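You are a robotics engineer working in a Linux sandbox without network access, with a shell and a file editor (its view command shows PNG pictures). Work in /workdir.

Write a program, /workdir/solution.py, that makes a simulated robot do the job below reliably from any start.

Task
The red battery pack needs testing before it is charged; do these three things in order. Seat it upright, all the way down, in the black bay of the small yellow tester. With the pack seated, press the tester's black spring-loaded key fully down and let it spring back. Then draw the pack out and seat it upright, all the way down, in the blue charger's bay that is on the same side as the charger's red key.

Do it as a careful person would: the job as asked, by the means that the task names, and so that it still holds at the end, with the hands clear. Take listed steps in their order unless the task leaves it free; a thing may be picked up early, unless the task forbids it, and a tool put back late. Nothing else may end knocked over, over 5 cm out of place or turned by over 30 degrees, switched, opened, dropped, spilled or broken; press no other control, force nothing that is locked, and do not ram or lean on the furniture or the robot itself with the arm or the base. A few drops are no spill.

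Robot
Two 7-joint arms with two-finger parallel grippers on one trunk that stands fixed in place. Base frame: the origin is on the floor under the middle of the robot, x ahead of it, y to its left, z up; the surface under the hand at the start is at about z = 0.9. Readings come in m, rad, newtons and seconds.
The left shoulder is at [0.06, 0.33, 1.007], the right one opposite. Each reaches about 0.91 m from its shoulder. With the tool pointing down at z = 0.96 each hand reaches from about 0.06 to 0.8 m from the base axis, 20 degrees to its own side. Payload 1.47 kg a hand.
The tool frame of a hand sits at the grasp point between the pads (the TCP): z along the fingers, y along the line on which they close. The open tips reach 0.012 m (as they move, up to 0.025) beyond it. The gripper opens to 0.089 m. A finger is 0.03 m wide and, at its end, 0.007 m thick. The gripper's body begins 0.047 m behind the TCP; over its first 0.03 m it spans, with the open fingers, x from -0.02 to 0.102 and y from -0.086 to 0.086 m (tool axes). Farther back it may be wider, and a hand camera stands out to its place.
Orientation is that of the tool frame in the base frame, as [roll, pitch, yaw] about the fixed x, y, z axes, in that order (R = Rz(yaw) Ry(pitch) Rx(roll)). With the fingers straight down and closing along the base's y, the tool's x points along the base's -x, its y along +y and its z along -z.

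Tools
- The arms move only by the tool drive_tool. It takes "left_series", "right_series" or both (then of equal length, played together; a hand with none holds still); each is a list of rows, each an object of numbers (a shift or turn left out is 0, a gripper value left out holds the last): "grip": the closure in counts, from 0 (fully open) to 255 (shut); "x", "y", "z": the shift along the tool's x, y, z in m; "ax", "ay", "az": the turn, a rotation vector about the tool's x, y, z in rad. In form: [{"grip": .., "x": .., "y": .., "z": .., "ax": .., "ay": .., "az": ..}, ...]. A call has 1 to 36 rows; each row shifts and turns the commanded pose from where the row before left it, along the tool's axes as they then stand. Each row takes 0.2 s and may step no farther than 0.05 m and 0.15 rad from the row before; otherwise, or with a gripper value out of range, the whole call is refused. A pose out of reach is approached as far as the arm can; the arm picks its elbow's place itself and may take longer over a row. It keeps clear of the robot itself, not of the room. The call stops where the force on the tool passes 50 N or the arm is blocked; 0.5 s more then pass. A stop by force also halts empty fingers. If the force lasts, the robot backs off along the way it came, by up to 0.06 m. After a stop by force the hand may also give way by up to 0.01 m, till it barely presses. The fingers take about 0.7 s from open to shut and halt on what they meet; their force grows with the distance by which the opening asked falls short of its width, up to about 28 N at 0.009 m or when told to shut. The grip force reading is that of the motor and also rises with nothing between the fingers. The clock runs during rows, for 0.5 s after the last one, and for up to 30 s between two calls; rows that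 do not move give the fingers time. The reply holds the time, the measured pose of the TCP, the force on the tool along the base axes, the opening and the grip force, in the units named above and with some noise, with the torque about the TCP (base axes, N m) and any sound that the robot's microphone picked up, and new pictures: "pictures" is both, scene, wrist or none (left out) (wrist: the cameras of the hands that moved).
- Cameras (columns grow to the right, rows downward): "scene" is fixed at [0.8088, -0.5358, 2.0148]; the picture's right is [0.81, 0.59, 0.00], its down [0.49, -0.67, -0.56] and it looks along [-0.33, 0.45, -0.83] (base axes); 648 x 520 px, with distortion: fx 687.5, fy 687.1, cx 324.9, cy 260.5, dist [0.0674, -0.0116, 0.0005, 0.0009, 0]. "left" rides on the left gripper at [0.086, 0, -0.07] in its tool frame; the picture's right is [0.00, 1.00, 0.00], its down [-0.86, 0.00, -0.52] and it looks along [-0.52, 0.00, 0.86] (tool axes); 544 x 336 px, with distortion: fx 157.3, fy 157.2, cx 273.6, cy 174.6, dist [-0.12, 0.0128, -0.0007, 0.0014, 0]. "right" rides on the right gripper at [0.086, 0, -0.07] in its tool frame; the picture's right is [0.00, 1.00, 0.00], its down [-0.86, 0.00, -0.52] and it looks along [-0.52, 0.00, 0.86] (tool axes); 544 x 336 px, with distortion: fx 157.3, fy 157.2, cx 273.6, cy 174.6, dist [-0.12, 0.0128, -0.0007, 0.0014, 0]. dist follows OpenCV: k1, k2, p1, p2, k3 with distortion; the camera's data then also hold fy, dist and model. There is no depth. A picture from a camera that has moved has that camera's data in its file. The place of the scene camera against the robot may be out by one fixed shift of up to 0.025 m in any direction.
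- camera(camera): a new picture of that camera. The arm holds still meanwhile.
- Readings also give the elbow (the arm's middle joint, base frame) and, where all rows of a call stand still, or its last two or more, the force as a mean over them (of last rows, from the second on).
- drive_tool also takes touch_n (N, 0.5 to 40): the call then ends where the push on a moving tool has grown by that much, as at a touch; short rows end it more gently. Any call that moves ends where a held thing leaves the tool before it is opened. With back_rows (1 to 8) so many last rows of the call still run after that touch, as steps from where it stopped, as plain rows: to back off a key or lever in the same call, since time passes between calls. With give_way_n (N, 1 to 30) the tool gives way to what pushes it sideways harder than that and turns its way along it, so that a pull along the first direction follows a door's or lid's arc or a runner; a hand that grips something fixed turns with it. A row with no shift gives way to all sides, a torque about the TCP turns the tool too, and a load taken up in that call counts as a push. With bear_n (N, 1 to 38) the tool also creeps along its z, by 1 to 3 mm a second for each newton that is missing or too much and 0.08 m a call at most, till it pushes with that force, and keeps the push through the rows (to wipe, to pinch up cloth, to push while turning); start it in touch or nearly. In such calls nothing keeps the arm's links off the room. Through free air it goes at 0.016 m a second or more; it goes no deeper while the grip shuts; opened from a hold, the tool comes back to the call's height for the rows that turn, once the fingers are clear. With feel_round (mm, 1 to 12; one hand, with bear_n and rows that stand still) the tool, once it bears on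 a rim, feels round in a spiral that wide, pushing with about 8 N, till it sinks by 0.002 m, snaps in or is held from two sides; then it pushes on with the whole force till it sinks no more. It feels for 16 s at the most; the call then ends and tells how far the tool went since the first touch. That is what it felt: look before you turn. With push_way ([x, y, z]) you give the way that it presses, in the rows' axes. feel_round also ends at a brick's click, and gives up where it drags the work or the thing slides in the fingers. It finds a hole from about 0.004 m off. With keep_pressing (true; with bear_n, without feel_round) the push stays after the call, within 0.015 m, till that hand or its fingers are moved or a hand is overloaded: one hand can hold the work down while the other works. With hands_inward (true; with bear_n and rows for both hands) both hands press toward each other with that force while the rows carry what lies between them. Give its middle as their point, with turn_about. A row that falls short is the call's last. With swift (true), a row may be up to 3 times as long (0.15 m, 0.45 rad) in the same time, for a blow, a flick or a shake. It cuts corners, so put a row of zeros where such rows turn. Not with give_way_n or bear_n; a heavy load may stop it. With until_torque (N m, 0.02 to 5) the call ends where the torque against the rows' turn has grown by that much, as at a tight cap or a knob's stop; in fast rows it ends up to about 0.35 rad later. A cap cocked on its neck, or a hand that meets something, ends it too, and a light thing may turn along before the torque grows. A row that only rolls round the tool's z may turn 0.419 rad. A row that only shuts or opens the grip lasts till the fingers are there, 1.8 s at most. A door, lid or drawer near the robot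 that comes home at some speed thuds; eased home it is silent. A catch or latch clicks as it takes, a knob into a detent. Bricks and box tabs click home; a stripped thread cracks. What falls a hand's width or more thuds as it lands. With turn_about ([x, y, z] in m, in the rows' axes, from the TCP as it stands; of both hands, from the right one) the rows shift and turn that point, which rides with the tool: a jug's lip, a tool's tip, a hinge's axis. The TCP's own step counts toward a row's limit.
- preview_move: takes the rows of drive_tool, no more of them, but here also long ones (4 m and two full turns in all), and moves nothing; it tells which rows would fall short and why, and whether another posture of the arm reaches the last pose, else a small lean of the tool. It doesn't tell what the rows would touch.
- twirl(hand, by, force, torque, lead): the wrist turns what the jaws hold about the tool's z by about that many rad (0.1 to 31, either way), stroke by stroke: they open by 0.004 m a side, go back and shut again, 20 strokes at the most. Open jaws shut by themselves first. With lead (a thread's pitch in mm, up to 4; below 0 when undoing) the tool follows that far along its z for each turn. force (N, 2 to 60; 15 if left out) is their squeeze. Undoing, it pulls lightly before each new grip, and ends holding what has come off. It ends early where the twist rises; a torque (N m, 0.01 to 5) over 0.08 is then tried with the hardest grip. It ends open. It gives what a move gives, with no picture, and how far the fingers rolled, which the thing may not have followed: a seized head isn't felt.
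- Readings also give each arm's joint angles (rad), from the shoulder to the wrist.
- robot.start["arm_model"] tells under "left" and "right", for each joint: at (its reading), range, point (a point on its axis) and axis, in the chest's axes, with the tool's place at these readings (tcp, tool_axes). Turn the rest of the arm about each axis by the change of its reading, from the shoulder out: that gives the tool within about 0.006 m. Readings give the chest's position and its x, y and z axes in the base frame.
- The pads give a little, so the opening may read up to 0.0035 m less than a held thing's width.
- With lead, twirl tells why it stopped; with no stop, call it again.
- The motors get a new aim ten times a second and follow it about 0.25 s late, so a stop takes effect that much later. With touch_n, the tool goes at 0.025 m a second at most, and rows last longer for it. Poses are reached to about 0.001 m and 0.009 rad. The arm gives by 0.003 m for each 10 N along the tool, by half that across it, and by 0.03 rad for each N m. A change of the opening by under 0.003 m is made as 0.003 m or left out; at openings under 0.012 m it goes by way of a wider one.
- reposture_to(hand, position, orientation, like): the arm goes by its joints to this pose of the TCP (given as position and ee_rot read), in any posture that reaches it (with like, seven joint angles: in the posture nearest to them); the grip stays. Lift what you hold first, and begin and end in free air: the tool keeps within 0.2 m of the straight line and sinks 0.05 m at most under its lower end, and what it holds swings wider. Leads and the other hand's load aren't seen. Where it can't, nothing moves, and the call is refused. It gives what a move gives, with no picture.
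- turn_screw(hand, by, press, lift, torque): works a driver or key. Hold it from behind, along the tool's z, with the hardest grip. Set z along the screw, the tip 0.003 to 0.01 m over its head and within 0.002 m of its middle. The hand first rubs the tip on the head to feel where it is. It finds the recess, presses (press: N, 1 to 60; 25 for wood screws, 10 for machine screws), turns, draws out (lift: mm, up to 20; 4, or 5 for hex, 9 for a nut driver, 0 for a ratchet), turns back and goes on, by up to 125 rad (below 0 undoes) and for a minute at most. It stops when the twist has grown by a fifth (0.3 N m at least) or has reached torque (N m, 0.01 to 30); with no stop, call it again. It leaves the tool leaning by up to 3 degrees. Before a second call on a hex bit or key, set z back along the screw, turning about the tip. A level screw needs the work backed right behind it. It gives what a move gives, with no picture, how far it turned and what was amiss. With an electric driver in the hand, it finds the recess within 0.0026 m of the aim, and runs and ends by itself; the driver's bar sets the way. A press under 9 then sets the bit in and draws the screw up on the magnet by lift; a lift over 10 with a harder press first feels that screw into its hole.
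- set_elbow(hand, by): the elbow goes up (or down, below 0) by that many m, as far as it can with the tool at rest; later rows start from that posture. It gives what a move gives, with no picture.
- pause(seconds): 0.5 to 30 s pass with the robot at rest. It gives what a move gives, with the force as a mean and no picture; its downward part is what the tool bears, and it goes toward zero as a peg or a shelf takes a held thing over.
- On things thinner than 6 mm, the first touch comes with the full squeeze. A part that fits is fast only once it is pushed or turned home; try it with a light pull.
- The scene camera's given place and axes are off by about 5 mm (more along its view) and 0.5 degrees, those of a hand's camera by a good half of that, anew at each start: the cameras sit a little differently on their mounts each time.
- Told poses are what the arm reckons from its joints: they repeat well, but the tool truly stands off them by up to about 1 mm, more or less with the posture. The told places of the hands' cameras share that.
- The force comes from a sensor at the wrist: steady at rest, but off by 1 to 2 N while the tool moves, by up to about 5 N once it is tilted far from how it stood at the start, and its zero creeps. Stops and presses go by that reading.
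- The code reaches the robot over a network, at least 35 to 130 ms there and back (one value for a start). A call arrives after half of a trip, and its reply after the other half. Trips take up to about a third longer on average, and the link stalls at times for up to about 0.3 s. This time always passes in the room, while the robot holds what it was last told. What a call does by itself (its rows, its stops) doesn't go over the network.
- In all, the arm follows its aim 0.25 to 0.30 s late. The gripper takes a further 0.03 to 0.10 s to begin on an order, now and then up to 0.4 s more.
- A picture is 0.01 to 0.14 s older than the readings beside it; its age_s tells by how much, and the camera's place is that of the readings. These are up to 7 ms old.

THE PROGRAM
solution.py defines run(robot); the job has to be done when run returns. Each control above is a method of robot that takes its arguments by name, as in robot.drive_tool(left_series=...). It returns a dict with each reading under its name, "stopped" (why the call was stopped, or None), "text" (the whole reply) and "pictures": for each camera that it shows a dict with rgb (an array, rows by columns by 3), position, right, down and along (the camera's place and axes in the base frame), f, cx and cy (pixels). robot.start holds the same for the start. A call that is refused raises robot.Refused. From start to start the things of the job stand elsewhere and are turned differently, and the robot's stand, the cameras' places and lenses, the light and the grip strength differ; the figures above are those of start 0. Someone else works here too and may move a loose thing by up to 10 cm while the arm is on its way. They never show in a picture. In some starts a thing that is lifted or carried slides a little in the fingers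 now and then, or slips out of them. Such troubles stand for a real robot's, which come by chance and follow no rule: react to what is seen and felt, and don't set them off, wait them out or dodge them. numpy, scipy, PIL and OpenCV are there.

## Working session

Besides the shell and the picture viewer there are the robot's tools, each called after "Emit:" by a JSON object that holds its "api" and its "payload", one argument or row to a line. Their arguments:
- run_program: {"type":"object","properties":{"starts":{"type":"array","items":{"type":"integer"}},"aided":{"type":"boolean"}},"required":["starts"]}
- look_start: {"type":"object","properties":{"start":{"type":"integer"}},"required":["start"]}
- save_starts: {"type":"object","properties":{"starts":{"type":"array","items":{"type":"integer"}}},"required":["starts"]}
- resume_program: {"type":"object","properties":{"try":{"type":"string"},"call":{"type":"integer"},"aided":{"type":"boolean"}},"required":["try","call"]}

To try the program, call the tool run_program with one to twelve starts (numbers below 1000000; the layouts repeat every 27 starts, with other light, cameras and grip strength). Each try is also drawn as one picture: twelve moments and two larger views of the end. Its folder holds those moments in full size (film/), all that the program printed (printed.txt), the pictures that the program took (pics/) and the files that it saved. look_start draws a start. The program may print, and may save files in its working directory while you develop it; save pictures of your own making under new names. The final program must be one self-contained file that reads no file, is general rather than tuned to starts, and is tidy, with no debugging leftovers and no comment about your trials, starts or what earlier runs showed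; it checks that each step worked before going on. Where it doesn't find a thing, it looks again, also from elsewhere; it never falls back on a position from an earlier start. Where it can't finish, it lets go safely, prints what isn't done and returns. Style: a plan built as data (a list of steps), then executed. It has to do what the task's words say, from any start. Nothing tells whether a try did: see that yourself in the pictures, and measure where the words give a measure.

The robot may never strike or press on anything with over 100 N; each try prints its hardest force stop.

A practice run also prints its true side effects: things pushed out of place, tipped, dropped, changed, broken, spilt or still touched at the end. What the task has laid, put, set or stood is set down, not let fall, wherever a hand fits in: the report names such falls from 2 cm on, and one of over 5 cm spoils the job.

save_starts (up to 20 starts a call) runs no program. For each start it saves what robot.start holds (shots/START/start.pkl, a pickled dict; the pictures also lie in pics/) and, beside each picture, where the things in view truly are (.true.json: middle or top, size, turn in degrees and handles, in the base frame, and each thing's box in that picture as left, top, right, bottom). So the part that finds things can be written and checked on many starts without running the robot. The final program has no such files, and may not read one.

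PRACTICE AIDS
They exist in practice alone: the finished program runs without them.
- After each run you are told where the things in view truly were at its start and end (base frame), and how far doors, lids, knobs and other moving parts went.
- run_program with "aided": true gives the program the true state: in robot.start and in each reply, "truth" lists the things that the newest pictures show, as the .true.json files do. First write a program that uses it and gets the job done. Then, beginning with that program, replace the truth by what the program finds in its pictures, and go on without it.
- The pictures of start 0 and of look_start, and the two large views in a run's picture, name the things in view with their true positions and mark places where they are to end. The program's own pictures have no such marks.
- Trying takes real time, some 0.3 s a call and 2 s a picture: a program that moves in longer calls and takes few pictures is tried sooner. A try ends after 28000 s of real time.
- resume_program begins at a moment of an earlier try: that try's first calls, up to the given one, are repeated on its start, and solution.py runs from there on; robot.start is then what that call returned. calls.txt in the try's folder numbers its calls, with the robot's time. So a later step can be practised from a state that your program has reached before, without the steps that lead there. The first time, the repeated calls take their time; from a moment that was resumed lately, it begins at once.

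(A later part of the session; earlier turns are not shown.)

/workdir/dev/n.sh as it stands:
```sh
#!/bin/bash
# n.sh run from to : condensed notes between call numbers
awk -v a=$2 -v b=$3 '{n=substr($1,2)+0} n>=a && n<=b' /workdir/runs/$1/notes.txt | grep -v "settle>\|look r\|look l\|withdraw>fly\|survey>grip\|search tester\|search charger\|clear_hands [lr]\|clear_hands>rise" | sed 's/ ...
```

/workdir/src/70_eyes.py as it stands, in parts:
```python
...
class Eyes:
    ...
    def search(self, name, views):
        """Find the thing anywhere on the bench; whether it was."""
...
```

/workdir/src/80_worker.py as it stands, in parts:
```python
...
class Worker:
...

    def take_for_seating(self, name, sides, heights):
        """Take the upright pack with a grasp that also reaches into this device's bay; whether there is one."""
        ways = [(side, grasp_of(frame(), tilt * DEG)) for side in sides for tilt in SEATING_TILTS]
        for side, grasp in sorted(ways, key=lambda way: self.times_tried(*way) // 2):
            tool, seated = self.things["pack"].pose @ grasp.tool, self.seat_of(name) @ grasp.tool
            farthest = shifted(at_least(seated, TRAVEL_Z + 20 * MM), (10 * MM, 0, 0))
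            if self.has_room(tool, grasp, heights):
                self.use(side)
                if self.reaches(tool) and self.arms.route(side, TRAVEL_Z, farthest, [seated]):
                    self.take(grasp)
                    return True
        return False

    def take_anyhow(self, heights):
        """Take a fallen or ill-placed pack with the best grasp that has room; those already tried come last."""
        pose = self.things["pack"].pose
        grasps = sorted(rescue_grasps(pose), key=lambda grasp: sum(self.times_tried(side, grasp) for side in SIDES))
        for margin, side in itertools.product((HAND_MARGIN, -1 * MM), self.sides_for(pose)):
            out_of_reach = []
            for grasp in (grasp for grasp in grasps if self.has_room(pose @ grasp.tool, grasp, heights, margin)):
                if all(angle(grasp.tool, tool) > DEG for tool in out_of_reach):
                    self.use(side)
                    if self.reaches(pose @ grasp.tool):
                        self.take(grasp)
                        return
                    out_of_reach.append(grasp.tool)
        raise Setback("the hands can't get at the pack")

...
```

Emit:
{"api": "run_program", "payload": {
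  "starts": [103,104,105,106,107,108]
}}

```text
start 103: the program ran to its end; ended at 767 s after 533 calls; force stops 0; side effects: none; picture: runs/015_start103/film.png
truly, at the start (base frame, m): battery pack middle [0.448, -0.143, 0.932], turned 112.0 degrees; tester bay top [0.679, 0.062, 0.937], turned -90.0 degrees; test key middle [0.647, 0.028, 0.935], slid to -0.0 (shut 0.0, open 0.002); charger right bay top [0.828, 0.029, 0.947], turned -90.0 degrees; battery pack middle [0.5, -0.17, 0.932], turned -90.0 degrees; knurled shaft cap middle [0.595, -0.135, 0.942], turned -90.0 degrees; brushless motor middle [0.595, -0.135, 0.922], turned -90.0 degrees; knurled shaft cap middle [0.615, -0.075, 0.942], turned -90.0 degrees; insulating tape middle [0.575, 0.05, 0.909], turned -90.0 degrees; brushless motor middle [0.615, -0.075, 0.922], turned -90.0 degrees; soldering iron cord middle [0.646, 0.211, 0.906]; battery tester middle [0.665, 0.05, 0.929], turned -90.0 degrees
truly, at the end (base frame, m): battery pack middle [0.827, 0.029, 0.979], turned -90.0 degrees; tester bay top [0.679, 0.062, 0.937], turned -90.0 degrees; test key middle [0.647, 0.028, 0.935], slid to -0.0 (shut 0.0, open 0.002); charger right bay top [0.828, 0.029, 0.947], turned -90.0 degrees; insulating tape middle [0.575, 0.05, 0.909], turned -90.0 degrees; soldering iron cord middle [0.646, 0.211, 0.906]; battery tester middle [0.665, 0.05, 0.929], turned -90.0 degrees; knurled shaft cap middle [0.615, -0.075, 0.942], turned -90.0 degrees; brushless motor middle [0.615, -0.075, 0.922], turned -90.0 degrees; nail brush middle [0.575, 0.42, 0.917], turned -86.0 degrees; knurled shaft cap middle [0.595, -0.135, 0.942], turned -90.0 degrees; temperature dial middle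 [0.779, 0.202, 0.929], turned to 90.0 degrees (shut 0.0, open 270.0); circuit board middle [0.67, 0.365, 0.905], turned -96.0 degrees; brushless motor middle [0.595, -0.135, 0.922], turned -90.0 degrees; battery pack middle [0.5, -0.17, 0.932], turned -90.0 degrees; soldering iron middle [0.806, 0.285, 0.936], turned -90.0 degrees
truly, parts that move: test key slides from 0 (shut) to 2 (open) mm: -0 at the start, -0 to 2 on the way, -0 at the end; temperature dial turns from 0 (shut) to 270 (open) degrees: 90 at the start, 90 to 90 on the way, 90 at the end; charger power key slides from 0 (shut) to 2 (open) mm: -0 at the start, -0 to -0 on the way, -0 at the end; soldering station power key slides from 0 (shut) to 2 (open) mm: -0 at the start, -0 to -0 on the way, -0 at the end
Setback (seat the pack in the tester): stopped in row 5 (right hand): the held thing left the tool; the commanded pose is now the measured one
Setback (seat the pack in the tester): the pack had to be set down anew
Setback (seat the pack in the tester): the left arm finds no way there
Setback (seat the pack in the tester): stopped in row 5 (left hand): the held thing left the tool; the commanded pose is now the measured one
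Setback (seat the pack in the tester): the pack had to be set down anew
Setback (seat the pack in the tester): stopped in row 5 (left hand): the held thing left the tool; the commanded pose is now the measured one
Setback (seat the pack in the charger, on the side of its red key): stopped in row 4 (left hand): the held thing left the tool; the commanded pose is now the measured one
Setback (seat the pack in the charger, on the side of its red key): stopped in row 1 (left hand): the held thing left the tool; the commanded pose is now the measured one
Setback (seat the pack in the charger, on the side of its red key): the pack had to be set down anew
Setback (seat the pack in the charger, on the side of its red key): the pack had to be set down anew
Done: the pack is tested and seated in the charger.

start 104: the program ran to its end; ended at 151 s after 107 calls; force stops 0; side effects: none; picture: runs/015_start104/film.png
truly, at the start (base frame, m): battery pack middle [0.318, -0.191, 0.932], turned -144.0 degrees; tester bay top [0.679, 0.062, 0.937], turned -90.0 degrees; test key middle [0.647, 0.028, 0.935], slid to -0.0 (shut 0.0, open 0.002); charger right bay top [0.828, 0.029, 0.947], turned -90.0 degrees; battery pack middle [0.5, -0.17, 0.932], turned -90.0 degrees; knurled shaft cap middle [0.595, -0.135, 0.942], turned -90.0 degrees; knurled shaft cap middle [0.615, -0.075, 0.942], turned -90.0 degrees; brushless motor middle [0.595, -0.135, 0.922], turned -90.0 degrees; brushless motor middle [0.615, -0.075, 0.922], turned -90.0 degrees; insulating tape middle [0.575, 0.05, 0.909], turned -90.0 degrees; soldering iron cord middle [0.646, 0.211, 0.906]
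truly, at the end (base frame, m): battery pack middle [0.828, 0.029, 0.979], turned -91.0 degrees; tester bay top [0.679, 0.062, 0.937], turned -90.0 degrees; test key middle [0.647, 0.028, 0.935], slid to -0.0 (shut 0.0, open 0.002); charger right bay top [0.828, 0.029, 0.947], turned -90.0 degrees; insulating tape middle [0.575, 0.05, 0.909], turned -90.0 degrees; soldering iron cord middle [0.646, 0.211, 0.906]; battery tester middle [0.665, 0.05, 0.929], turned -90.0 degrees; knurled shaft cap middle [0.615, -0.075, 0.942], turned -90.0 degrees; brushless motor middle [0.615, -0.075, 0.922], turned -90.0 degrees; nail brush middle [0.575, 0.42, 0.917], turned -86.0 degrees; knurled shaft cap middle [0.595, -0.135, 0.942], turned -90.0 degrees; temperature dial middle [0.779, 0.202, 0.929], turned to 90.0 degrees (shut 0.0, open 270.0); circuit board middle [0.67, 0.365, 0.905], turned -96.0 degrees; brushless motor middle [0.595, -0.135, 0.922], turned -90.0 degrees; battery pack middle [0.5, -0.17, 0.932], turned -90.0 degrees; soldering iron middle [0.806, 0.285, 0.936], turned -90.0 degrees
truly, parts that move: test key slides from 0 (shut) to 2 (open) mm: -0 at the start, -0 to 2 on the way, -0 at the end; temperature dial turns from 0 (shut) to 270 (open) degrees: 90 at the start, 90 to 90 on the way, 90 at the end; charger power key slides from 0 (shut) to 2 (open) mm: -0 at the start, -0 to -0 on the way, -0 at the end; soldering station power key slides from 0 (shut) to 2 (open) mm: -0 at the start, -0 to -0 on the way, -0 at the end
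Done: the pack is tested and seated in the charger.

start 105: the program ran to its end; ended at 158 s after 100 calls; force stops 0; side effects: none; picture: runs/015_start105/film.png
truly, at the start (base frame, m): battery pack middle [0.433, -0.214, 0.932], turned 17.0 degrees; tester bay top [0.629, 0.112, 0.937], turned -90.0 degrees; test key middle [0.597, 0.078, 0.935], slid to -0.0 (shut 0.0, open 0.002); charger right bay top [0.778, 0.079, 0.947], turned -90.0 degrees; battery pack middle [0.45, -0.12, 0.932], turned -90.0 degrees; knurled shaft cap middle [0.545, -0.085, 0.942], turned -90.0 degrees; brushless motor middle [0.545, -0.085, 0.922], turned -90.0 degrees; knurled shaft cap middle [0.565, -0.025, 0.942], turned -90.0 degrees; brushless motor middle [0.565, -0.025, 0.922], turned -90.0 degrees; insulating tape middle [0.525, 0.1, 0.909], turned -90.0 degrees; nut middle [0.655, -0.095, 0.907], turned -56.0 degrees; nut middle [0.667, -0.125, 0.907], turned -39.0 degrees; nut middle [0.655, -0.035, 0.907], turned -90.0 degrees; nut middle [0.667, -0.065, 0.907], turned -73.0 degrees; red jumper wire fourth length middle [0.657, -0.308, 0.907], turned to 0.0 degrees (shut 0.0, open 100.0); foam wrist rest middle [0.544, -0.446, 0.913]
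truly, at the end (base frame, m): battery pack middle [0.779, 0.079, 0.979], turned -90.0 degrees; tester bay top [0.629, 0.112, 0.937], turned -90.0 degrees; test key middle [0.597, 0.078, 0.935], slid to -0.0 (shut 0.0, open 0.002); charger right bay top [0.778, 0.079, 0.947], turned -90.0 degrees; insulating tape middle [0.525, 0.1, 0.909], turned -90.0 degrees; battery tester middle [0.615, 0.1, 0.929], turned -90.0 degrees; knurled shaft cap middle [0.565, -0.025, 0.942], turned -90.0 degrees; soldering iron cord middle [0.596, 0.261, 0.906]; brushless motor middle [0.565, -0.025, 0.922], turned -90.0 degrees; knurled shaft cap middle [0.545, -0.085, 0.942], turned -90.0 degrees; brushless motor middle [0.545, -0.085, 0.922], turned -90.0 degrees; charger power key middle [0.728, 0.071, 0.921], slid to -0.0 (shut 0.0, open 0.002); battery pack middle [0.45, -0.12, 0.932], turned -90.0 degrees; nut middle [0.655, -0.035, 0.907], turned -90.0 degrees; battery charger middle [0.77, 0.105, 0.934], turned -90.0 degrees; nut middle [0.667, -0.065, 0.907], turned -73.0 degrees
truly, parts that move: test key slides from 0 (shut) to 2 (open) mm: -0 at the start, -0 to 2 on the way, -0 at the end; red jumper wire fourth length turns from 0 (shut) to 100 (open) degrees: 0 at the start, 0 to 0 on the way, 0 at the end; charger power key slides from 0 (shut) to 2 (open) mm: -0 at the start, -0 to -0 on the way, -0 at the end; temperature dial turns from 0 (shut) to 270 (open) degrees: 90 at the start, 90 to 90 on the way, 90 at the end; third motor phase lead third length turns from 0 (shut) to 100 (open) degrees: -0 at the start, -0 to -0 on the way, -0 at the end; red jumper wire third length turns from 0 (shut) to 100 (open) degrees: -0.1 at the start, -0.1 to -0.1 on the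 way, -0.1 at the end; black jumper wire fourth length turns from 0 (shut) to 100 (open) degrees: 0 at the start, 0 to 0 on the way, 0 at the end; front sensor cable third length turns from 0 (shut) to 100 (open) degrees: -0 at the start, -0 to -0 on the way, -0 at the end
Done: the pack is tested and seated in the charger.

start 106: the program ran to its end; ended at 139 s after 99 calls; force stops 0; side effects: none; picture: runs/015_start106/film.png
truly, at the start (base frame, m): battery pack middle [0.352, 0.098, 0.932], turned -78.0 degrees; tester bay top [0.629, 0.062, 0.937], turned -90.0 degrees; test key middle [0.597, 0.028, 0.935], slid to -0.0 (shut 0.0, open 0.002); charger right bay top [0.778, 0.029, 0.947], turned -90.0 degrees; insulating tape middle [0.525, 0.05, 0.909], turned -90.0 degrees; battery pack middle [0.45, -0.17, 0.932], turned -90.0 degrees; soldering iron cord middle [0.596, 0.211, 0.906]; nail brush middle [0.525, 0.42, 0.917], turned -86.0 degrees; knurled shaft cap middle [0.545, -0.135, 0.942], turned -90.0 degrees; battery tester middle [0.615, 0.05, 0.929], turned -90.0 degrees; knurled shaft cap middle [0.565, -0.075, 0.942], turned -90.0 degrees; brushless motor middle [0.545, -0.135, 0.922], turned -90.0 degrees; brushless motor middle [0.565, -0.075, 0.922], turned -90.0 degrees; circuit board middle [0.62, 0.365, 0.905], turned -96.0 degrees; circuit board middle [0.61, 0.435, 0.905], turned -89.0 degrees
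truly, at the end (base frame, m): battery pack middle [0.778, 0.029, 0.979], turned -90.0 degrees; tester bay top [0.629, 0.062, 0.937], turned -90.0 degrees; test key middle [0.597, 0.028, 0.935], slid to -0.0 (shut 0.0, open 0.002); charger right bay top [0.778, 0.029, 0.947], turned -90.0 degrees; insulating tape middle [0.525, 0.05, 0.909], turned -90.0 degrees; soldering iron cord middle [0.596, 0.211, 0.906]; battery tester middle [0.615, 0.05, 0.929], turned -90.0 degrees; knurled shaft cap middle [0.565, -0.075, 0.942], turned -90.0 degrees; brushless motor middle [0.565, -0.075, 0.922], turned -90.0 degrees; nail brush middle [0.525, 0.42, 0.917], turned -86.0 degrees; circuit board middle [0.62, 0.365, 0.905], turned -96.0 degrees; knurled shaft cap middle [0.545, -0.135, 0.942], turned -90.0 degrees; soldering iron middle [0.756, 0.285, 0.936], turned -90.0 degrees; brushless motor middle [0.545, -0.135, 0.922], turned -90.0 degrees; nut middle [0.655, -0.085, 0.907], turned -90.0 degrees; battery charger middle [0.77, 0.055, 0.934], turned -90.0 degrees
truly, parts that move: test key slides from 0 (shut) to 2 (open) mm: -0 at the start, -0 to 2 on the way, -0 at the end; temperature dial turns from 0 (shut) to 270 (open) degrees: 90 at the start, 90 to 90 on the way, 90 at the end; soldering station power key slides from 0 (shut) to 2 (open) mm: -0 at the start, -0 to -0 on the way, -0 at the end; charger power key slides from 0 (shut) to 2 (open) mm: -0 at the start, -0 to -0 on the way, -0 at the end
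Done: the pack is tested and seated in the charger.

start 107: the program ran to its end; ended at 142 s after 98 calls; force stops 0; side effects: none; picture: runs/015_start107/film.png
truly, at the start (base frame, m): battery pack middle [0.32, -0.088, 0.932], turned 106.0 degrees; tester bay top [0.629, 0.112, 0.937], turned -90.0 degrees; test key middle [0.597, 0.078, 0.935], slid to -0.0 (shut 0.0, open 0.002); charger right bay top [0.778, 0.079, 0.947], turned -90.0 degrees; battery pack middle [0.45, -0.12, 0.932], turned -90.0 degrees; knurled shaft cap middle [0.545, -0.085, 0.942], turned -90.0 degrees; brushless motor middle [0.545, -0.085, 0.922], turned -90.0 degrees; knurled shaft cap middle [0.565, -0.025, 0.942], turned -90.0 degrees; brushless motor middle [0.565, -0.025, 0.922], turned -90.0 degrees; insulating tape middle [0.525, 0.1, 0.909], turned -90.0 degrees; nut middle [0.655, -0.095, 0.907], turned -56.0 degrees; battery tester middle [0.615, 0.1, 0.929], turned -90.0 degrees; nut middle [0.667, -0.125, 0.907], turned -39.0 degrees; nut middle [0.655, -0.035, 0.907], turned -90.0 degrees; soldering iron cord middle [0.596, 0.261, 0.906]; nut middle [0.667, -0.065, 0.907], turned -73.0 degrees
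truly, at the end (base frame, m): battery pack middle [0.778, 0.079, 0.979], turned -89.0 degrees; tester bay top [0.629, 0.112, 0.937], turned -90.0 degrees; test key middle [0.597, 0.078, 0.935], slid to -0.0 (shut 0.0, open 0.002); charger right bay top [0.778, 0.079, 0.947], turned -90.0 degrees; insulating tape middle [0.525, 0.1, 0.909], turned -90.0 degrees; battery tester middle [0.615, 0.1, 0.929], turned -90.0 degrees; knurled shaft cap middle [0.565, -0.025, 0.942], turned -90.0 degrees; soldering iron cord middle [0.596, 0.261, 0.906]; brushless motor middle [0.565, -0.025, 0.922], turned -90.0 degrees; knurled shaft cap middle [0.545, -0.085, 0.942], turned -90.0 degrees; brushless motor middle [0.545, -0.085, 0.922], turned -90.0 degrees; battery pack middle [0.45, -0.12, 0.932], turned -90.0 degrees; nut middle [0.655, -0.035, 0.907], turned -90.0 degrees; battery charger middle [0.77, 0.105, 0.934], turned -90.0 degrees; nut middle [0.667, -0.065, 0.907], turned -73.0 degrees; foam wrist rest middle [0.544, -0.446, 0.913]
truly, parts that move: test key slides from 0 (shut) to 2 (open) mm: -0 at the start, -0 to 2 on the way, -0 at the end; temperature dial turns from 0 (shut) to 270 (open) degrees: 90 at the start, 90 to 90 on the way, 90 at the end; soldering station power key slides from 0 (shut) to 2 (open) mm: -0 at the start, -0 to -0 on the way, -0 at the end; charger power key slides from 0 (shut) to 2 (open) mm: -0 at the start, -0 to -0 on the way, -0 at the end
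Done: the pack is tested and seated in the charger.

start 108: the program ran to its end; ended at 157 s after 104 calls; force stops 0; side effects: none; picture: runs/015_start108/film.png
truly, at the start (base frame, m): battery pack middle [0.34, -0.106, 0.932], turned 127.0 degrees; tester bay top [0.579, 0.062, 0.937], turned -90.0 degrees; test key middle [0.547, 0.028, 0.935], slid to -0.0 (shut 0.0, open 0.002); charger right bay top [0.728, 0.029, 0.947], turned -90.0 degrees; battery pack middle [0.4, -0.17, 0.932], turned -90.0 degrees; knurled shaft cap middle [0.495, -0.135, 0.942], turned -90.0 degrees; brushless motor middle [0.495, -0.135, 0.922], turned -90.0 degrees; knurled shaft cap middle [0.515, -0.075, 0.942], turned -90.0 degrees; brushless motor middle [0.515, -0.075, 0.922], turned -90.0 degrees; insulating tape middle [0.475, 0.05, 0.909], turned -90.0 degrees; nut middle [0.605, -0.145, 0.907], turned -56.0 degrees; nut middle [0.605, -0.085, 0.907], turned -90.0 degrees; nut middle [0.617, -0.175, 0.907], turned -39.0 degrees; nut middle [0.617, -0.115, 0.907], turned -73.0 degrees; battery tester middle [0.565, 0.05, 0.929], turned -90.0 degrees; soldering iron cord middle [0.546, 0.211, 0.906]
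truly, at the end (base frame, m): battery pack middle [0.728, 0.029, 0.979], turned -89.0 degrees; tester bay top [0.579, 0.062, 0.937], turned -90.0 degrees; test key middle [0.547, 0.028, 0.935], slid to -0.0 (shut 0.0, open 0.002); charger right bay top [0.728, 0.029, 0.947], turned -90.0 degrees; soldering iron cord middle [0.546, 0.211, 0.906]; insulating tape middle [0.475, 0.05, 0.909], turned -90.0 degrees; battery tester middle [0.565, 0.05, 0.929], turned -90.0 degrees; knurled shaft cap middle [0.515, -0.075, 0.942], turned -90.0 degrees; brushless motor middle [0.515, -0.075, 0.922], turned -90.0 degrees; soldering iron middle [0.706, 0.285, 0.936], turned -90.0 degrees; circuit board middle [0.57, 0.365, 0.905], turned -96.0 degrees; soldering station middle [0.75, 0.18, 0.943], turned -90.0 degrees; battery charger middle [0.72, 0.055, 0.934], turned -90.0 degrees; nail brush middle [0.475, 0.42, 0.917], turned -86.0 degrees; knurled shaft cap middle [0.495, -0.135, 0.942], turned -90.0 degrees; foam wrist rest middle [0.494, -0.496, 0.913]
truly, parts that move: test key slides from 0 (shut) to 2 (open) mm: -0 at the start, -0 to 2 on the way, -0 at the end; temperature dial turns from 0 (shut) to 270 (open) degrees: 90 at the start, 90 to 90 on the way, 90 at the end; charger power key slides from 0 (shut) to 2 (open) mm: -0 at the start, -0 to -0 on the way, -0 at the end; soldering station power key slides from 0 (shut) to 2 (open) mm: -0 at the start, -0 to -0 on the way, -0 at the end; battery lead third length turns from 0 (shut) to 100 (open) degrees: -0 at the start, -0 to -0 on the way, -0 at the end; front sensor cable third length turns from 0 (shut) to 100 (open) degrees: -0 at the start, -0 to -0 on the way, -0 at the end; balance lead second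 length turns from 0 (shut) to 100 (open) degrees: -0 at the start, -0 to -0 on the way, -0 at the end; battery lead second length turns from 0 (shut) to 100 (open) degrees: 0 at the start, 0 to 0 on the way, 0 at the end
Done: the pack is tested and seated in the charger.
```

```bash
cd /workdir; dev/n.sh 015_start103 30 540 | grep -v "route l\|route r" | sed 's/take_for_seating/tfs/; s/take_anyhow/ta/; s/ q7 / q/; s/ lean / l/' | cut -c1-130 | grep -v "insert>feel\|track tester\|track charger\|take>move\|press>move\|study_pack>feel\|release>"
```

```text
[37 66.5] survey>look_round>grip r [ 580.4 -120.1 1149.3] Fz 0.2 w 0.0883 q0.485 
[40 72.3] survey>look_round>grip l [ 580.6 120.7 1149.6] Fz -0.5 w 0.0888 q0.55 
[45 77.7] survey>look_round>grip r [ 380.3 -220.2 1139.2] Fz 0.2 w 0.0883 q0.098 
[48 80.9] survey>look_round>grip l [ 380.5 219.1 1139.5] Fz -0.7 w 0.0888 q0.391 
[50 82.9] search pack True [0.9 0.89 0.89] [ 382.1 -162.9 909.8] 7.1 l90.0 
[55 92.3] study_pack>fly r [ 381.6 -163.2 1065.6] Fz 0.5 w 0.0883 q0.241 
[57 96.3] search pack True [0.92 0.91 0.9 ] [ 381.4 -163.1 909.9] 7.2 l90.0 
[57 96.3] track pack True [0.98] [ 381.4 -163.1 909.9] 7.2 l90.0 
[58 102.9] ta>reaches>rise>lift>move r [ 382.1 -163.3 1065. ] Fz 0.0 w 0.0883 q0.246 
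[61 105.7] ta>take>fly r [ 371.1 -163.7 1064.8] Fz 0.0 w 0.0883 q0.185 
[62 107.0] ta>take>grip r [ 371.1 -163.7 1065. ] Fz 0.2 w 0.0483 q0.185 
[63 108.0] track pack True [0.97] [ 381.9 -163.1 910.3] -172.7 l90.0 
[65 114.9] ta>take>feel>move r [ 370.8 -164.8 972.1] Fz 0.2 w 0.0483 q1.595 
[66 117.1] ta>take>feel>move r [ 371. -165.2 932.7] Fz 0.2 w 0.0483 q1.944 
[71 121.8] ta>take>grip r [ 370.5 -164. 932.7] Fz 0.1 w 0.034 q1.943 
[72 123.8] ta>take>rise>lift>move r [ 369.6 -164.9 1065. ] Fz -0.7 w 0.034 q1.19 
[73 124.8] track_held pack True [0.86 0.86 0.86] [ 380.8 -163.6 1041.3] -172.7 l92.0 slid [1.1 1. 1.5]
[74 126.0] track_held pack True [0.84 0.83 0.83] [ 380.7 -163.5 1041.8] -172.7 l91.6 slid [0.6 1. 1.1]
[77 135.8] set_down>lay_down>fly r [ 367.6 -21.9 1064.8] Fz -0.6 w 0.034 q-1.384 
[78 137.0] set_down>lay_down>fly r [ 367.1 -10. 1065.8] Fz -0.6 w 0.034 q-1.487 
[79 138.0] track_held pack True [0.71 0.36 0.34] [ 390.7 -10. 1054.7] -0.0 l1.6 slid [ 1.1 0.7 -0.8]
[81 139.0] set_down>lay_down>fly r [ 367. -9.7 1063.9] Fz -0.4 w 0.034 q-1.506 
[82 144.2] set_down>lay_down>feel>move r [367.1 -9.2 954.6] Fz -0.2 w 0.034 q-1.316 
[83 146.4] set_down>lay_down>feel>move r [367.1 -8.8 944.1] Fz 0.5 w 0.034 q-1.297 row 8 (right hand): touch
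[90 160.5] survey>look_round>grip r [ 479.7 -150.1 1120.2] Fz 0.2 w 0.0888 q0.916 
[93 164.4] survey>look_round>grip l [ 479.6 150. 1119.9] Fz -0.6 w 0.0888 q0.536 
[98 168.8] survey>look_round>grip r [ 580.1 -119.2 1149.7] Fz 0.0 w 0.0888 q0.639 
[101 171.2] survey>look_round>grip l [ 580.1 119.7 1150.2] Fz -0.4 w 0.0888 q0.548 
[103 173.3] search pack True [0.89 0.89 0.85] [389.6 -8.4 932.1] -2.1 l0.0 
[108 185.7] study_pack>fly l [ 389. -8.6 1065. ] Fz -0.2 w 0.0888 q0.754 
[110 189.7] track pack True [0.98] [389.9 -9. 932.3] -0.8 l0.0 
[111 192.4] tfs>reaches>rise>lift>move l [ 390. -8.5 1065. ] Fz -0.5 w 0.0888 q0.75 
[115 194.2] tfs>take>fly l [ 387.5 -8.7 1065.2] Fz -0.5 w 0.0888 q0.979 
[116 195.2] tfs>take>grip l [ 387.4 -8.6 1065.2] Fz -0.5 w 0.0489 q0.977 
[117 196.2] track pack True [0.99] [389.9 -8.6 932.3] -0.6 l0.0 
[119 200.5] tfs>take>feel>move l [388. -8.9 997.7] Fz -0.5 w 0.0489 q1.082 
[120 202.9] tfs>take>feel>move l [388.4 -8.7 956.4] Fz -0.5 w 0.0489 q1.148 
[121 203.9] track pack True [0.94] [389.8 -9.2 933.1] 0.3 l0.0 
[123 205.9] tfs>take>grip l [387.5 -9.1 957.7] Fz -0.8 w 0.034 q1.166 
[124 207.7] tfs>take>rise>lift>move l [ 386.8 -8.9 1065.3] Fz -1.2 w 0.034 q0.993 
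[125 208.7] track_held pack True [0.83 0.77 0.74] [ 391.4 -8.7 1014.6] 0.1 l12.9 slid [ 2.3 -25.7 -12.9]
[126 209.9] insert>fly>lift>move l [ 386.4 -8.7 1090.2] Fz -1.0 w 0.034 q0.967 
[128 212.5] insert>fly l [ 626.1 63. 1090.1] Fz -1.4 w 0.034 q0.564 
[129 213.5] track_held pack True [0.9 0.9 0.89] [ 618.3 63.1 1037.8] 0.2 l2.5 slid [ 1.8 -28. -15.2]
[133 215.8] track_held pack True [0.93 0.93 0.91] [ 618. 63.1 1037.1] 0.2 l2.9 slid [ 1.6 -28.7 -15.6]
[136 220.4] clear_hands>set_down>lay_down>fly l [ 400.2 -39.2 1092.6] Fz -0.8 w 0.034 q0.902 
[137 221.4] track_held pack True [0.86 0.71 0.68] [ 389.9 -39.1 1041.2] -0.2 l1.3 slid [ 1.5 -27.7 -14.4]
[139 222.4] clear_hands>set_down>lay_down>fly l [ 399.3 -40.7 1092.7] Fz -1.0 w 0.034 q0.911 
[140 223.7] clear_hands>set_down>lay_down>feel>move l [ 399.5 -40.9 1070.8] Fz -0.5 w 0.0 q0.918 thud row 5 (left hand): the held 
[147 230.8] survey>look_round>grip l [ 380.5 220.2 1139.6] Fz -0.2 w 0.0888 q0.424 
[150 233.9] survey>look_round>grip r [ 379.4 -219.8 1140.5] Fz 0.0 w 0.0888 q0.874 
[155 238.7] survey>look_round>grip l [ 480.3 149.9 1119.5] Fz -0.7 w 0.0888 q0.536 
[158 241.2] survey>look_round>grip r [ 481. -150.3 1119.7] Fz 0.1 w 0.0888 q0.881 
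[160 243.2] search pack True [0.87 0.87 0.86] [428.6 -37. 910.1] 10.4 l90.0 
[165 254.5] study_pack>fly l [ 428.1 -37.3 1064.9] Fz -0.3 w 0.0888 q0.831 
[167 258.3] search pack True [0.9 0.89 0.88] [428.1 -37.3 910.2] 10.4 l90.0 
[167 258.3] track pack True [1.] [428.1 -37.3 910.2] 10.4 l90.0 
[175 273.4] ta>take>fly r [ 431.4 -36.9 1062.2] Fz 0.0 w 0.0888 q0.192 
[176 274.6] ta>take>grip r [ 431.8 -37.7 1062.8] Fz 0.4 w 0.0489 q0.192 
[177 275.6] track pack True [0.99] [428. -37.4 910.5] 10.8 l90.0 
[179 280.8] ta>take>feel>move r [430.7 -36.7 974.5] Fz 0.6 w 0.0489 q0.112 
[180 283.0] ta>take>feel>move r [430.4 -36.5 934.5] Fz 0.4 w 0.0489 q0.089 
[185 287.4] ta>take>grip r [430.2 -37.3 935.3] Fz 0.8 w 0.034 q0.089 
[186 289.4] ta>take>rise>lift>move r [ 429.7 -37.3 1064.6] Fz -0.8 w 0.034 q0.187 
[187 290.4] track_held pack True [0.67 0.67 0.67] [ 429. -37.4 1041.5] 11.1 l90.4 slid [-1.4 1.5 0.4]
[188 291.5] track_held pack True [0.86 0.86 0.7 ] [ 429. -37.3 1040.1] 11.0 l87.3 slid [ 0. 1.4 -2.7]
[191 296.9] set_down>lay_down>fly r [ 365.9 -10.5 1065.2] Fz -0.8 w 0.034 q1.749 
[192 297.9] track_held pack True [0.68 0.68 0.67] [ 389.5 -10.2 1061.1] 0.0 l4.2 slid [-0.9 -1. 1.6]
[194 298.9] set_down>lay_down>fly r [ 365.8 -10.3 1064.7] Fz -0.7 w 0.034 q1.822 
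[195 304.5] set_down>lay_down>feel>move r [367.1 -11. 943.9] Fz -0.2 w 0.034 q2.178 
[196 306.4] set_down>lay_down>feel>move r [366.2 -10.1 934.5] Fz 0.6 w 0.034 q2.21 row 7 (right hand): touch
[205 316.3] survey>look_round>grip r [ 580.2 -120.3 1149.9] Fz 0.1 w 0.0888 q0.691 
[208 320.7] survey>look_round>grip l [ 579.8 119.1 1150.2] Fz -0.6 w 0.0888 q0.553 
[213 326.0] survey>look_round>grip r [ 379.4 -219.8 1140.2] Fz 0.2 w 0.0888 q0.99 
[216 329.2] survey>look_round>grip l [ 380.5 220.2 1140.3] Fz -0.5 w 0.0888 q0.422 
[218 331.3] search pack True [0.92 0.9 0.9 ] [393.3 -9.6 932.3] -0.7 l0.0 
[223 342.6] study_pack>fly l [ 392.3 -9.6 1064.7] Fz -0.8 w 0.0888 q0.782 
[225 346.4] track pack True [1.] [393.2 -10.2 932.3] -0.1 l0.0 
[226 349.3] tfs>reaches>rise>lift>move l [ 394.5 -9.3 1065.4] Fz -0.5 w 0.0888 q0.775 
[230 350.9] tfs>take>fly l [ 390.4 -10.6 1064.6] Fz -0.3 w 0.0888 q0.993 
[231 352.1] tfs>take>grip l [ 390.4 -10.6 1064.9] Fz -0.3 w 0.0489 q0.993 
[232 353.1] track pack True [0.94] [393.1 -10. 932.3] -0.7 l0.0 
[234 357.5] tfs>take>feel>move l [390.8 -10.1 996.3] Fz -0.4 w 0.0489 q1.07 
[235 359.7] tfs>take>feel>move l [390.2 -9.8 956.8] Fz -0.2 w 0.0489 q1.157 
[236 360.7] track pack True [0.96] [392.8 -10.5 933. ] -0.4 l0.0 
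[241 365.3] tfs>take>grip l [390.5 -9.9 958.1] Fz -0.5 w 0.034 q1.166 
[242 366.6] tfs>take>rise>lift>move l [ 389.9 -9.6 1030. ] Fz -0.7 w 0.0 q1.031 row 5 (left hand): the held thing left the tool; t
[248 373.5] survey>look_round>grip l [ 479.6 150.5 1120.7] Fz -0.4 w 0.0888 q0.55 
[251 377.2] survey>look_round>grip r [ 479.4 -150.1 1120. ] Fz 0.5 w 0.0888 q0.997 
[256 381.6] survey>look_round>grip l [ 580.2 120.2 1149.5] Fz -0.4 w 0.0888 q0.546 
[259 384.0] survey>look_round>grip r [ 579.9 -119.8 1149.8] Fz 0.3 w 0.0888 q0.724 
[261 386.1] search pack True [0.91 0.91 0.9 ] [401.3 -13.5 932.2] -14.8 l0.0 
[266 398.7] study_pack>fly l [ 401.7 -14.3 1065.5] Fz -0.4 w 0.0888 q0.546 
[268 403.5] track pack True [1.] [401.5 -13.9 932.2] -11.8 l0.0 
[269 406.2] tfs>reaches>rise>lift>move l [ 401.3 -13.8 1065. ] Fz -0.2 w 0.0888 q0.531 
[273 408.0] tfs>take>fly l [ 398.7 -13.7 1064.2] Fz -1.1 w 0.0888 q0.745 
[274 409.2] tfs>take>grip l [ 398.3 -13.5 1065.1] Fz -0.6 w 0.0489 q0.745 
[275 410.2] track pack True [0.99] [401.6 -13.6 932.2] -12.3 l0.0 
[277 414.4] tfs>take>feel>move l [400.1 -13. 997.5] Fz -0.4 w 0.0489 q0.806 
[278 416.8] tfs>take>feel>move l [399.8 -13.2 955.6] Fz -0.5 w 0.0489 q0.887 
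[279 417.8] track pack True [0.96] [401.4 -14.4 933.1] -11.6 l0.0 
[281 420.4] tfs>take>grip l [399.2 -14.4 957.8] Fz -0.1 w 0.034 q0.916 
[282 422.2] tfs>take>rise>lift>move l [ 398.6 -13.7 1065.4] Fz -1.3 w 0.034 q0.75 
[283 423.2] track_held pack True [0.89 0.88 0.88] [ 400.4 -13.6 1039.5] -11.5 l0.4 slid [-0.4 -0.7 -0.4]
[285 425.8] insert>fly l [ 617.8 62. 1065.8] Fz -1.1 w 0.034 q0.672 
[286 426.8] track_held pack True [0.66 0.65 0.65] [ 617. 62. 1037.9] -0.1 l1.1 slid [-2.7 -3.5 0.9]
[288 428.3] insert>fly l [ 679.6 62.7 1067.7] Fz -0.7 w 0.034 q0.632 
[289 429.3] track_held pack True [0.93 0.93 0.93] [ 681.3 62.8 1041.1] 0.3 l1.8 slid [-0.5 -1.4 -0.9]
[291 432.8] track_held pack True [0.96 0.96 0.96] [ 679.5 62.3 1001.4] 0.1 l0.3 slid [-0.8 -2.3 -1.2]
[297 442.9] track pack True [0.99] [678.1 62.7 969.2] 0.4 l0.2 
[300 444.5] press_key>fly l [ 647. 28.5 1065.1] Fz -0.5 w 0.0491 q0.436 
[301 445.5] track pack True [1.] [679.1 63. 968.3] 0.3 l0.1 
[302 446.8] press_key>grip l [ 647.1 28.6 1065.1] Fz -0.4 w 0.0 q0.435 
[303 447.6] press_key>move l [ 647.4 29.1 1065.4] Fz -0.3 w 0.0 q0.414 
[304 452.0] press_key>feel>move l [646.2 29.2 970.4] Fz -0.6 w 0.0 q0.508 
[310 460.4] press_key>move l [647.3 29.4 974.2] Fz -0.6 w 0.0 q0.504 
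[311 462.0] press_key>rise>lift>move l [ 646.8 29.4 1064.8] Fz -0.6 w 0.0 q0.408 
[312 463.0] track pack True [1.] [678.9 63. 967.7] 0.3 l0.1 
[322 467.6] tfs>take>fly l [ 675.7 63. 1065.1] Fz -0.6 w 0.0 q1.026 
[323 468.8] tfs>take>grip l [ 675.7 63. 1065.1] Fz -0.5 w 0.0491 q1.026 
[324 469.8] track pack True [0.96] [679.2 62.5 969. ] -0.5 l0.0 
[326 472.6] tfs>take>feel>move l [ 676.6 63.3 1031.9] Fz -0.3 w 0.0491 q1.093 
[327 474.8] tfs>take>feel>move l [675.7 62.6 993. ] Fz -0.7 w 0.0491 q1.239 
[328 475.9] track pack True [0.83] [678.8 62.1 968.7] 1.6 l0.0 
[330 477.7] tfs>take>grip l [675.4 62.3 992.5] Fz -0.6 w 0.0343 q1.276 
[331 479.1] tfs>take>rise>lift>move l [ 674.5 62. 1064.1] Fz -1.5 w 0.034 q1.065 
[332 480.1] track_held pack True [0.91 0.89 0.88] [ 674.4 62.1 1006.6] 1.6 l0.8 slid [ -3.5 -35.3 -0.8]
[333 481.2] insert>fly>lift>move l [ 674.3 62.2 1096.8] Fz -1.4 w 0.034 q0.984 
[335 483.0] insert>fly l [ 770.2 29.2 1096.9] Fz -0.4 w 0.0 q0.792 row 4 (left hand): the held thing left the tool; the comman 
[343 491.4] survey>look_round>grip l [ 380.5 219. 1139.1] Fz -0.7 w 0.0883 q0.452 
[346 494.4] survey>look_round>grip r [ 381. -220.1 1139.5] Fz 0.0 w 0.0888 q0.965 
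[351 499.1] survey>look_round>grip l [ 480.5 150.8 1119.9] Fz -0.6 w 0.0883 q0.559 
[354 501.7] survey>look_round>grip r [ 479.7 -149.6 1120.4] Fz -0.1 w 0.0888 q0.965 
[356 503.7] search pack True [0.8 0.77 0.6 ] [741.9 31.3 917.4] -160.4 l90.0 
[365 517.2] study_pack>fly l [ 741.8 32.1 1065.2] Fz -0.4 w 0.0883 q-0.946 
[367 521.2] search pack True [0.77 0.77 0.67] [741.7 31.3 917.3] -177.2 l90.0 
[367 521.2] track pack True [0.79] [741.7 31.3 917.3] -177.4 l90.0 
[368 528.6] ta>reaches>rise>lift>move l [ 742.8 30.9 1064.7] Fz -0.1 w 0.0883 q-0.951 
[386 543.2] ta>take>fly l [ 739.8 31.5 1066.3] Fz -0.7 w 0.0883 q1.1 
[387 545.4] ta>take>grip l [ 739.7 30.4 1065.1] Fz -0.3 w 0.0273 q1.101 
[388 546.4] track pack True [0.98] [741.7 31.2 917.8] 5.9 l90.0 
[390 551.6] ta>take>feel>move l [738.8 31. 974.8] Fz -0.8 w 0.0273 q1.244 
[391 553.8] ta>take>feel>move l [739.5 29.4 936.1] Fz -0.4 w 0.0273 q1.299 
[396 558.0] ta>take>grip l [738.5 29.9 935.4] Fz -0.4 w 0.02 q1.302 
[397 560.1] ta>take>rise>lift>move l [ 738.6 30.1 1064.9] Fz -0.9 w 0.02 q1.098 
[398 561.1] track_held pack True [0.79 0.79 0.79] [ 740.7 30.5 1046.6] 113.7 l90.9 slid [ 0.4 -1.5 0. ]
[399 562.3] track_held pack True [0.81 0.81 0.81] [ 741.1 30.7 1047.4] -71.2 l88.7 slid [ 0.4 -1.1 -0. ]
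[402 570.8] set_down>lay_down>fly l [ 392.2 -9.1 1063.4] Fz -0.4 w 0.02 q-2.047 
[403 571.8] track_held pack True [0.83 0.83 0.82] [ 389.6 -9. 1046.1] -87.6 l91.9 slid [ 0.2 -0.7 0. ]
[405 572.9] set_down>lay_down>fly l [ 392.6 -10.8 1064.2] Fz -1.2 w 0.02 q-2.032 
[406 578.5] set_down>lay_down>feel>move l [393.8 -10.6 945.1] Fz -0.6 w 0.02 q-2.086 
[407 580.2] set_down>lay_down>feel>move l [394. -10.6 936.7] Fz 0.7 w 0.02 q-2.087 row 6 (left hand): touch
[416 593.9] survey>look_round>grip l [ 579.4 120.6 1148.9] Fz -0.3 w 0.0888 q0.62 
[419 599.8] survey>look_round>grip r [ 580.2 -120.2 1149.9] Fz -0.2 w 0.0888 q0.684 
[424 605.1] survey>look_round>grip l [ 381. 220.6 1139.7] Fz -0.3 w 0.0888 q0.824 
[427 608.4] survey>look_round>grip r [ 379.7 -220.4 1139.3] Fz 0.1 w 0.0888 q0.99 
[429 610.4] search pack True [0.89 0.89 0.87] [392.5 -9.6 917.5] -168.5 l90.0 
[434 623.4] study_pack>fly l [ 390.8 -10.4 1066.4] Fz 0.6 w 0.0888 q2.368 
[436 627.4] search pack True [0.89 0.89 0.88] [392.3 -9.9 917.9] -132.5 l90.0 
[436 627.4] track pack True [0.87] [392.3 -9.9 917.9] -134.9 l90.0 
[442 642.0] ta>take>fly r [ 386.6 -8.8 1065.6] Fz 0.1 w 0.0888 q1.738 
[443 643.2] ta>take>grip r [ 386.6 -9. 1065.2] Fz -0.2 w 0.0348 q1.738 
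[444 644.2] track pack True [0.99] [392.3 -9.9 918.1] 42.4 l90.0 
[446 649.6] ta>take>feel>move r [387.9 -9.1 972.7] Fz 0.0 w 0.0348 q2.019 
[447 651.8] ta>take>feel>move r [387.9 -10.3 933.6] Fz 0.1 w 0.0348 q2.166 
[451 655.4] ta>take>grip r [388.5 -10.2 933.6] Fz -0.1 w 0.02 q2.155 
[452 657.4] ta>take>rise>lift>move r [ 388.1 -10.5 1065.6] Fz -0.8 w 0.02 q1.733 
[453 658.4] track_held pack True [0.8 0.8 0.8] [ 390. -10.4 1049.3] 93.4 l86.9 slid [ 0.2 2.4 -0.1]
[454 659.5] track_held pack True [0.81 0.8 0.8 ] [ 390.1 -10.4 1049.1] 93.9 l87.9 slid [ 0.2 2.3 -0.1]
[459 667.2] set_down>lay_down>fly r [ 419.9 -26.6 1064.1] Fz -0.3 w 0.02 q1.918 
[460 668.2] track_held pack True [0.74 0.43 0.38] [ 420.3 -11. 1061.7] -0.1 l0.6 slid [ 0. 2. -0.]
[462 669.2] set_down>lay_down>fly r [ 419.1 -25.6 1065.2] Fz -0.7 w 0.02 q1.929 
[463 674.9] set_down>lay_down>feel>move r [419.2 -27. 945.8] Fz -0.5 w 0.02 q1.655 
[464 677.0] set_down>lay_down>feel>move r [419.7 -26.2 936.4] Fz 0.3 w 0.02 q1.614 row 8 (right hand): touch
[471 688.9] survey>look_round>grip r [ 479.3 -149.4 1119.9] Fz -0.2 w 0.0888 q0.833 
[474 692.5] survey>look_round>grip l [ 480. 149.8 1120.3] Fz -0.5 w 0.0888 q1.178 
[479 697.0] survey>look_round>grip r [ 580.3 -120.2 1150.5] Fz -0.4 w 0.0888 q0.607 
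[482 699.3] survey>look_round>grip l [ 579.7 119.9 1150.3] Fz -0.2 w 0.0888 q1.012 
[484 701.4] search pack True [0.96 0.94 0.92] [419.6 -10.9 932.1] -1.2 l0.0 
[489 714.0] study_pack>fly l [ 420.6 -11.3 1064.6] Fz 0.2 w 0.0888 q1.243 
[491 717.8] track pack True [0.99] [419.8 -11.6 932.1] -0.3 l0.0 
[492 720.7] tfs>reaches>rise>lift>move l [ 418.9 -10.8 1065. ] Fz -0.2 w 0.0888 q1.227 
[502 723.3] tfs>take>fly l [ 415.9 -11.4 1064.9] Fz -0.8 w 0.0888 q1.691 
[503 724.5] tfs>take>grip l [ 416. -11.3 1064.8] Fz -0.6 w 0.0489 q1.691 
[504 725.5] track pack True [1.] [419.6 -11.1 932.1] 0.4 l0.0 
[506 729.8] tfs>take>feel>move l [415.6 -11.8 995.4] Fz -0.6 w 0.0489 q1.841 
[507 732.0] tfs>take>feel>move l [416.5 -11.3 956.1] Fz -0.4 w 0.0489 q1.939 
[508 733.0] track pack True [0.91] [419.4 -12. 931.2] 0.3 l0.0 
[512 737.0] tfs>take>grip l [415.8 -11.7 955.6] Fz -0.5 w 0.034 q1.929 
[513 738.8] tfs>take>rise>lift>move l [ 415.2 -11.8 1064.8] Fz -1.2 w 0.034 q1.702 
[514 739.8] track_held pack True [0.97 0.88 0.88] [ 417.9 -12. 1041.3] 0.1 l1.1 slid [-1.1 1.2 1.1]
[516 743.0] insert>fly l [ 766.3 30.3 1066.3] Fz -0.8 w 0.034 q1.127 
[517 744.0] track_held pack True [0.88 0.88 0.87] [ 770.3 30.8 1042.3] 0.4 l1.5 slid [-0.2 0.6 -0.2]
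[519 745.4] insert>fly l [ 823.5 29.1 1065.8] Fz -0.8 w 0.034 q0.878 
[520 746.4] track_held pack True [0.92 0.89 0.89] [ 828.7 29. 1039.7] -0.0 l1.9 slid [ 0.2 -1. -2.1]
[522 749.6] track_held pack True [0.95 0.93 0.93] [ 828.2 29.8 1011.9] 0.7 l0.1 slid [ 0.3 -1.2 -2.1]
[530 761.3] track pack True [1.] [827. 29.6 979.9] 0.0 l0.1 
```

```bash
cd /workdir && cat dev/slides.py; python3 - <<'P'
import glob,re
rows=[]
for f in sorted(glob.glob('runs/009*/notes.txt')+glob.glob('runs/01[1-5]*/notes.txt')):
    L=open(f).read().splitlines(); cur=None
    for l in L:
        if re.search(r'take>(rise>)(lift>)?move',l) and 'w 0.0' in l and cur is None:
            cur=dict(run=f.split('/')[1],call=l.split()[0][1:],sl=[],kind='ta' if 'take_anyhow' in l else 'tfs',x=float(re.search(r' [lr] \[ *([\d.]+)',l).group(1)))
            if 'left the tool' in l: cur['end']='slipout'; rows.append(cur); cur=None
            continue
        if cur is None: continue
        m=re.search(r'slid \[(.*?)\]',l)
        if m: cur['sl'].append([float(x) for x in m.group(1).split()])
        if 'left the tool' in l or 'HOOK' in l or 'hook' in l: cur['end']='DROP '+l.split()[2][-30:]+(' hook' if 'hook' in l.lower() else ''); rows.append(cur); cur=None
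        elif 'release>grip' in l: cur['end']='ok '+l.split()[2][-25:]; rows.append(cur); cur=None
        elif 'survey' in l: cur['end']='lost'; rows.append(cur); cur=None
import collections
print(collections.Counter((r['kind'],r['end'].split()[0]) for r in rows))
for r in rows:
    if r['sl'] and (max(abs(s[1]) for s in r['sl'])>9 or r['end'].startswith('DROP')): print(r['run'],r['call'],r['kind'],r['x'],[(s[1],s[2]) for s in r['sl']][:5],r['end'])
P
```

```text
import sys,glob,re
for run in sorted(sum([glob.glob('/workdir/runs/'+p+'*') for p in sys.argv[1:]],[])):
    out=[]
    for l in open(run+'/notes.txt'):
        if 'take>grip' in l and float(re.search(r' w ([\d.]+)',l)[1])<0.04: out.append('|')
        if 'left the tool' in l: out.append('OUT(%s %s)'%(l.split()[2].split('>')[-2],re.search(r'row (\d+)',l)[1]))
        if 'DROP' in l: out.append('drop')
        m=re.search(r'slid \[(.*?)\]',l)
        if m:
            v=[float(x) for x in m[1].split()]; s=round((v[0]**2+v[1]**2)**.5)
            if not out or not out[-1].isdigit() or abs(int(out[-1])-s)>2: out.append(str(s))
    print(run.split('/')[-1],' '.join(out))
Counter({('tfs', 'ok'): 88, ('ta', 'ok'): 35, ('tfs', 'lost'): 18, ('tfs', 'slipout'): 10, ('ta', 'slipout'): 9, ('tfs', 'DROP'): 5, ('ta', 'DROP'): 4})
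011_start18 563 ta 346.5 [(0.9, 0.9), (0.8, 1.3), (0.3, 6.5)] DROP ch>set_down>lay_down>feel>move
011_start2 212 tfs 624.5 [(-25.5, -9.8), (-30.7, -11.3), (-30.3, -11.4)] DROP ar_hands>set_down>lay_down>fly
011_start5 223 tfs 354.0 [(-0.8, -0.9)] DROP seat>insert>fly
011_start5 305 tfs 442.7 [(-31.2, -0.2), (-30.2, -0.6), (-31.7, 2.5), (-33.7, 2.8)] ok seat>release>grip
013_start11 122 ta 527.1 [(-0.0, -0.1), (-0.0, -0.0), (-0.0, -0.0)] DROP ch>set_down>lay_down>feel>move
013_start11 560 ta 684.7 [(0.0, -0.0), (-0.0, -0.0)] DROP at>fetch>set_down>lay_down>fly
013_start11 606 ta 370.4 [(0.7, -0.8), (0.7, 0.4)] DROP at>fetch>set_down>lay_down>fly
013_start20 31 tfs 371.9 [(-0.9, -0.7), (-10.6, -2.5)] lost
014_start103 72 tfs 440.5 [(-0.5, -0.2), (-8.2, -2.7), (-8.7, -2.7), (-9.6, -2.9)] ok seat>release>grip
015_start103 124 tfs 386.8 [(-25.7, -12.9), (-28.0, -15.2), (-28.7, -15.6), (-27.7, -14.4)] DROP ds>set_down>lay_down>feel>move
015_start103 331 tfs 674.5 [(-35.3, -0.8)] DROP seat>insert>fly
015_start107 30 tfs 321.8 [(0.1, 0.2), (-10.6, -2.7), (-10.2, -2.9), (-10.7, -2.8)] ok seat>release>grip
```

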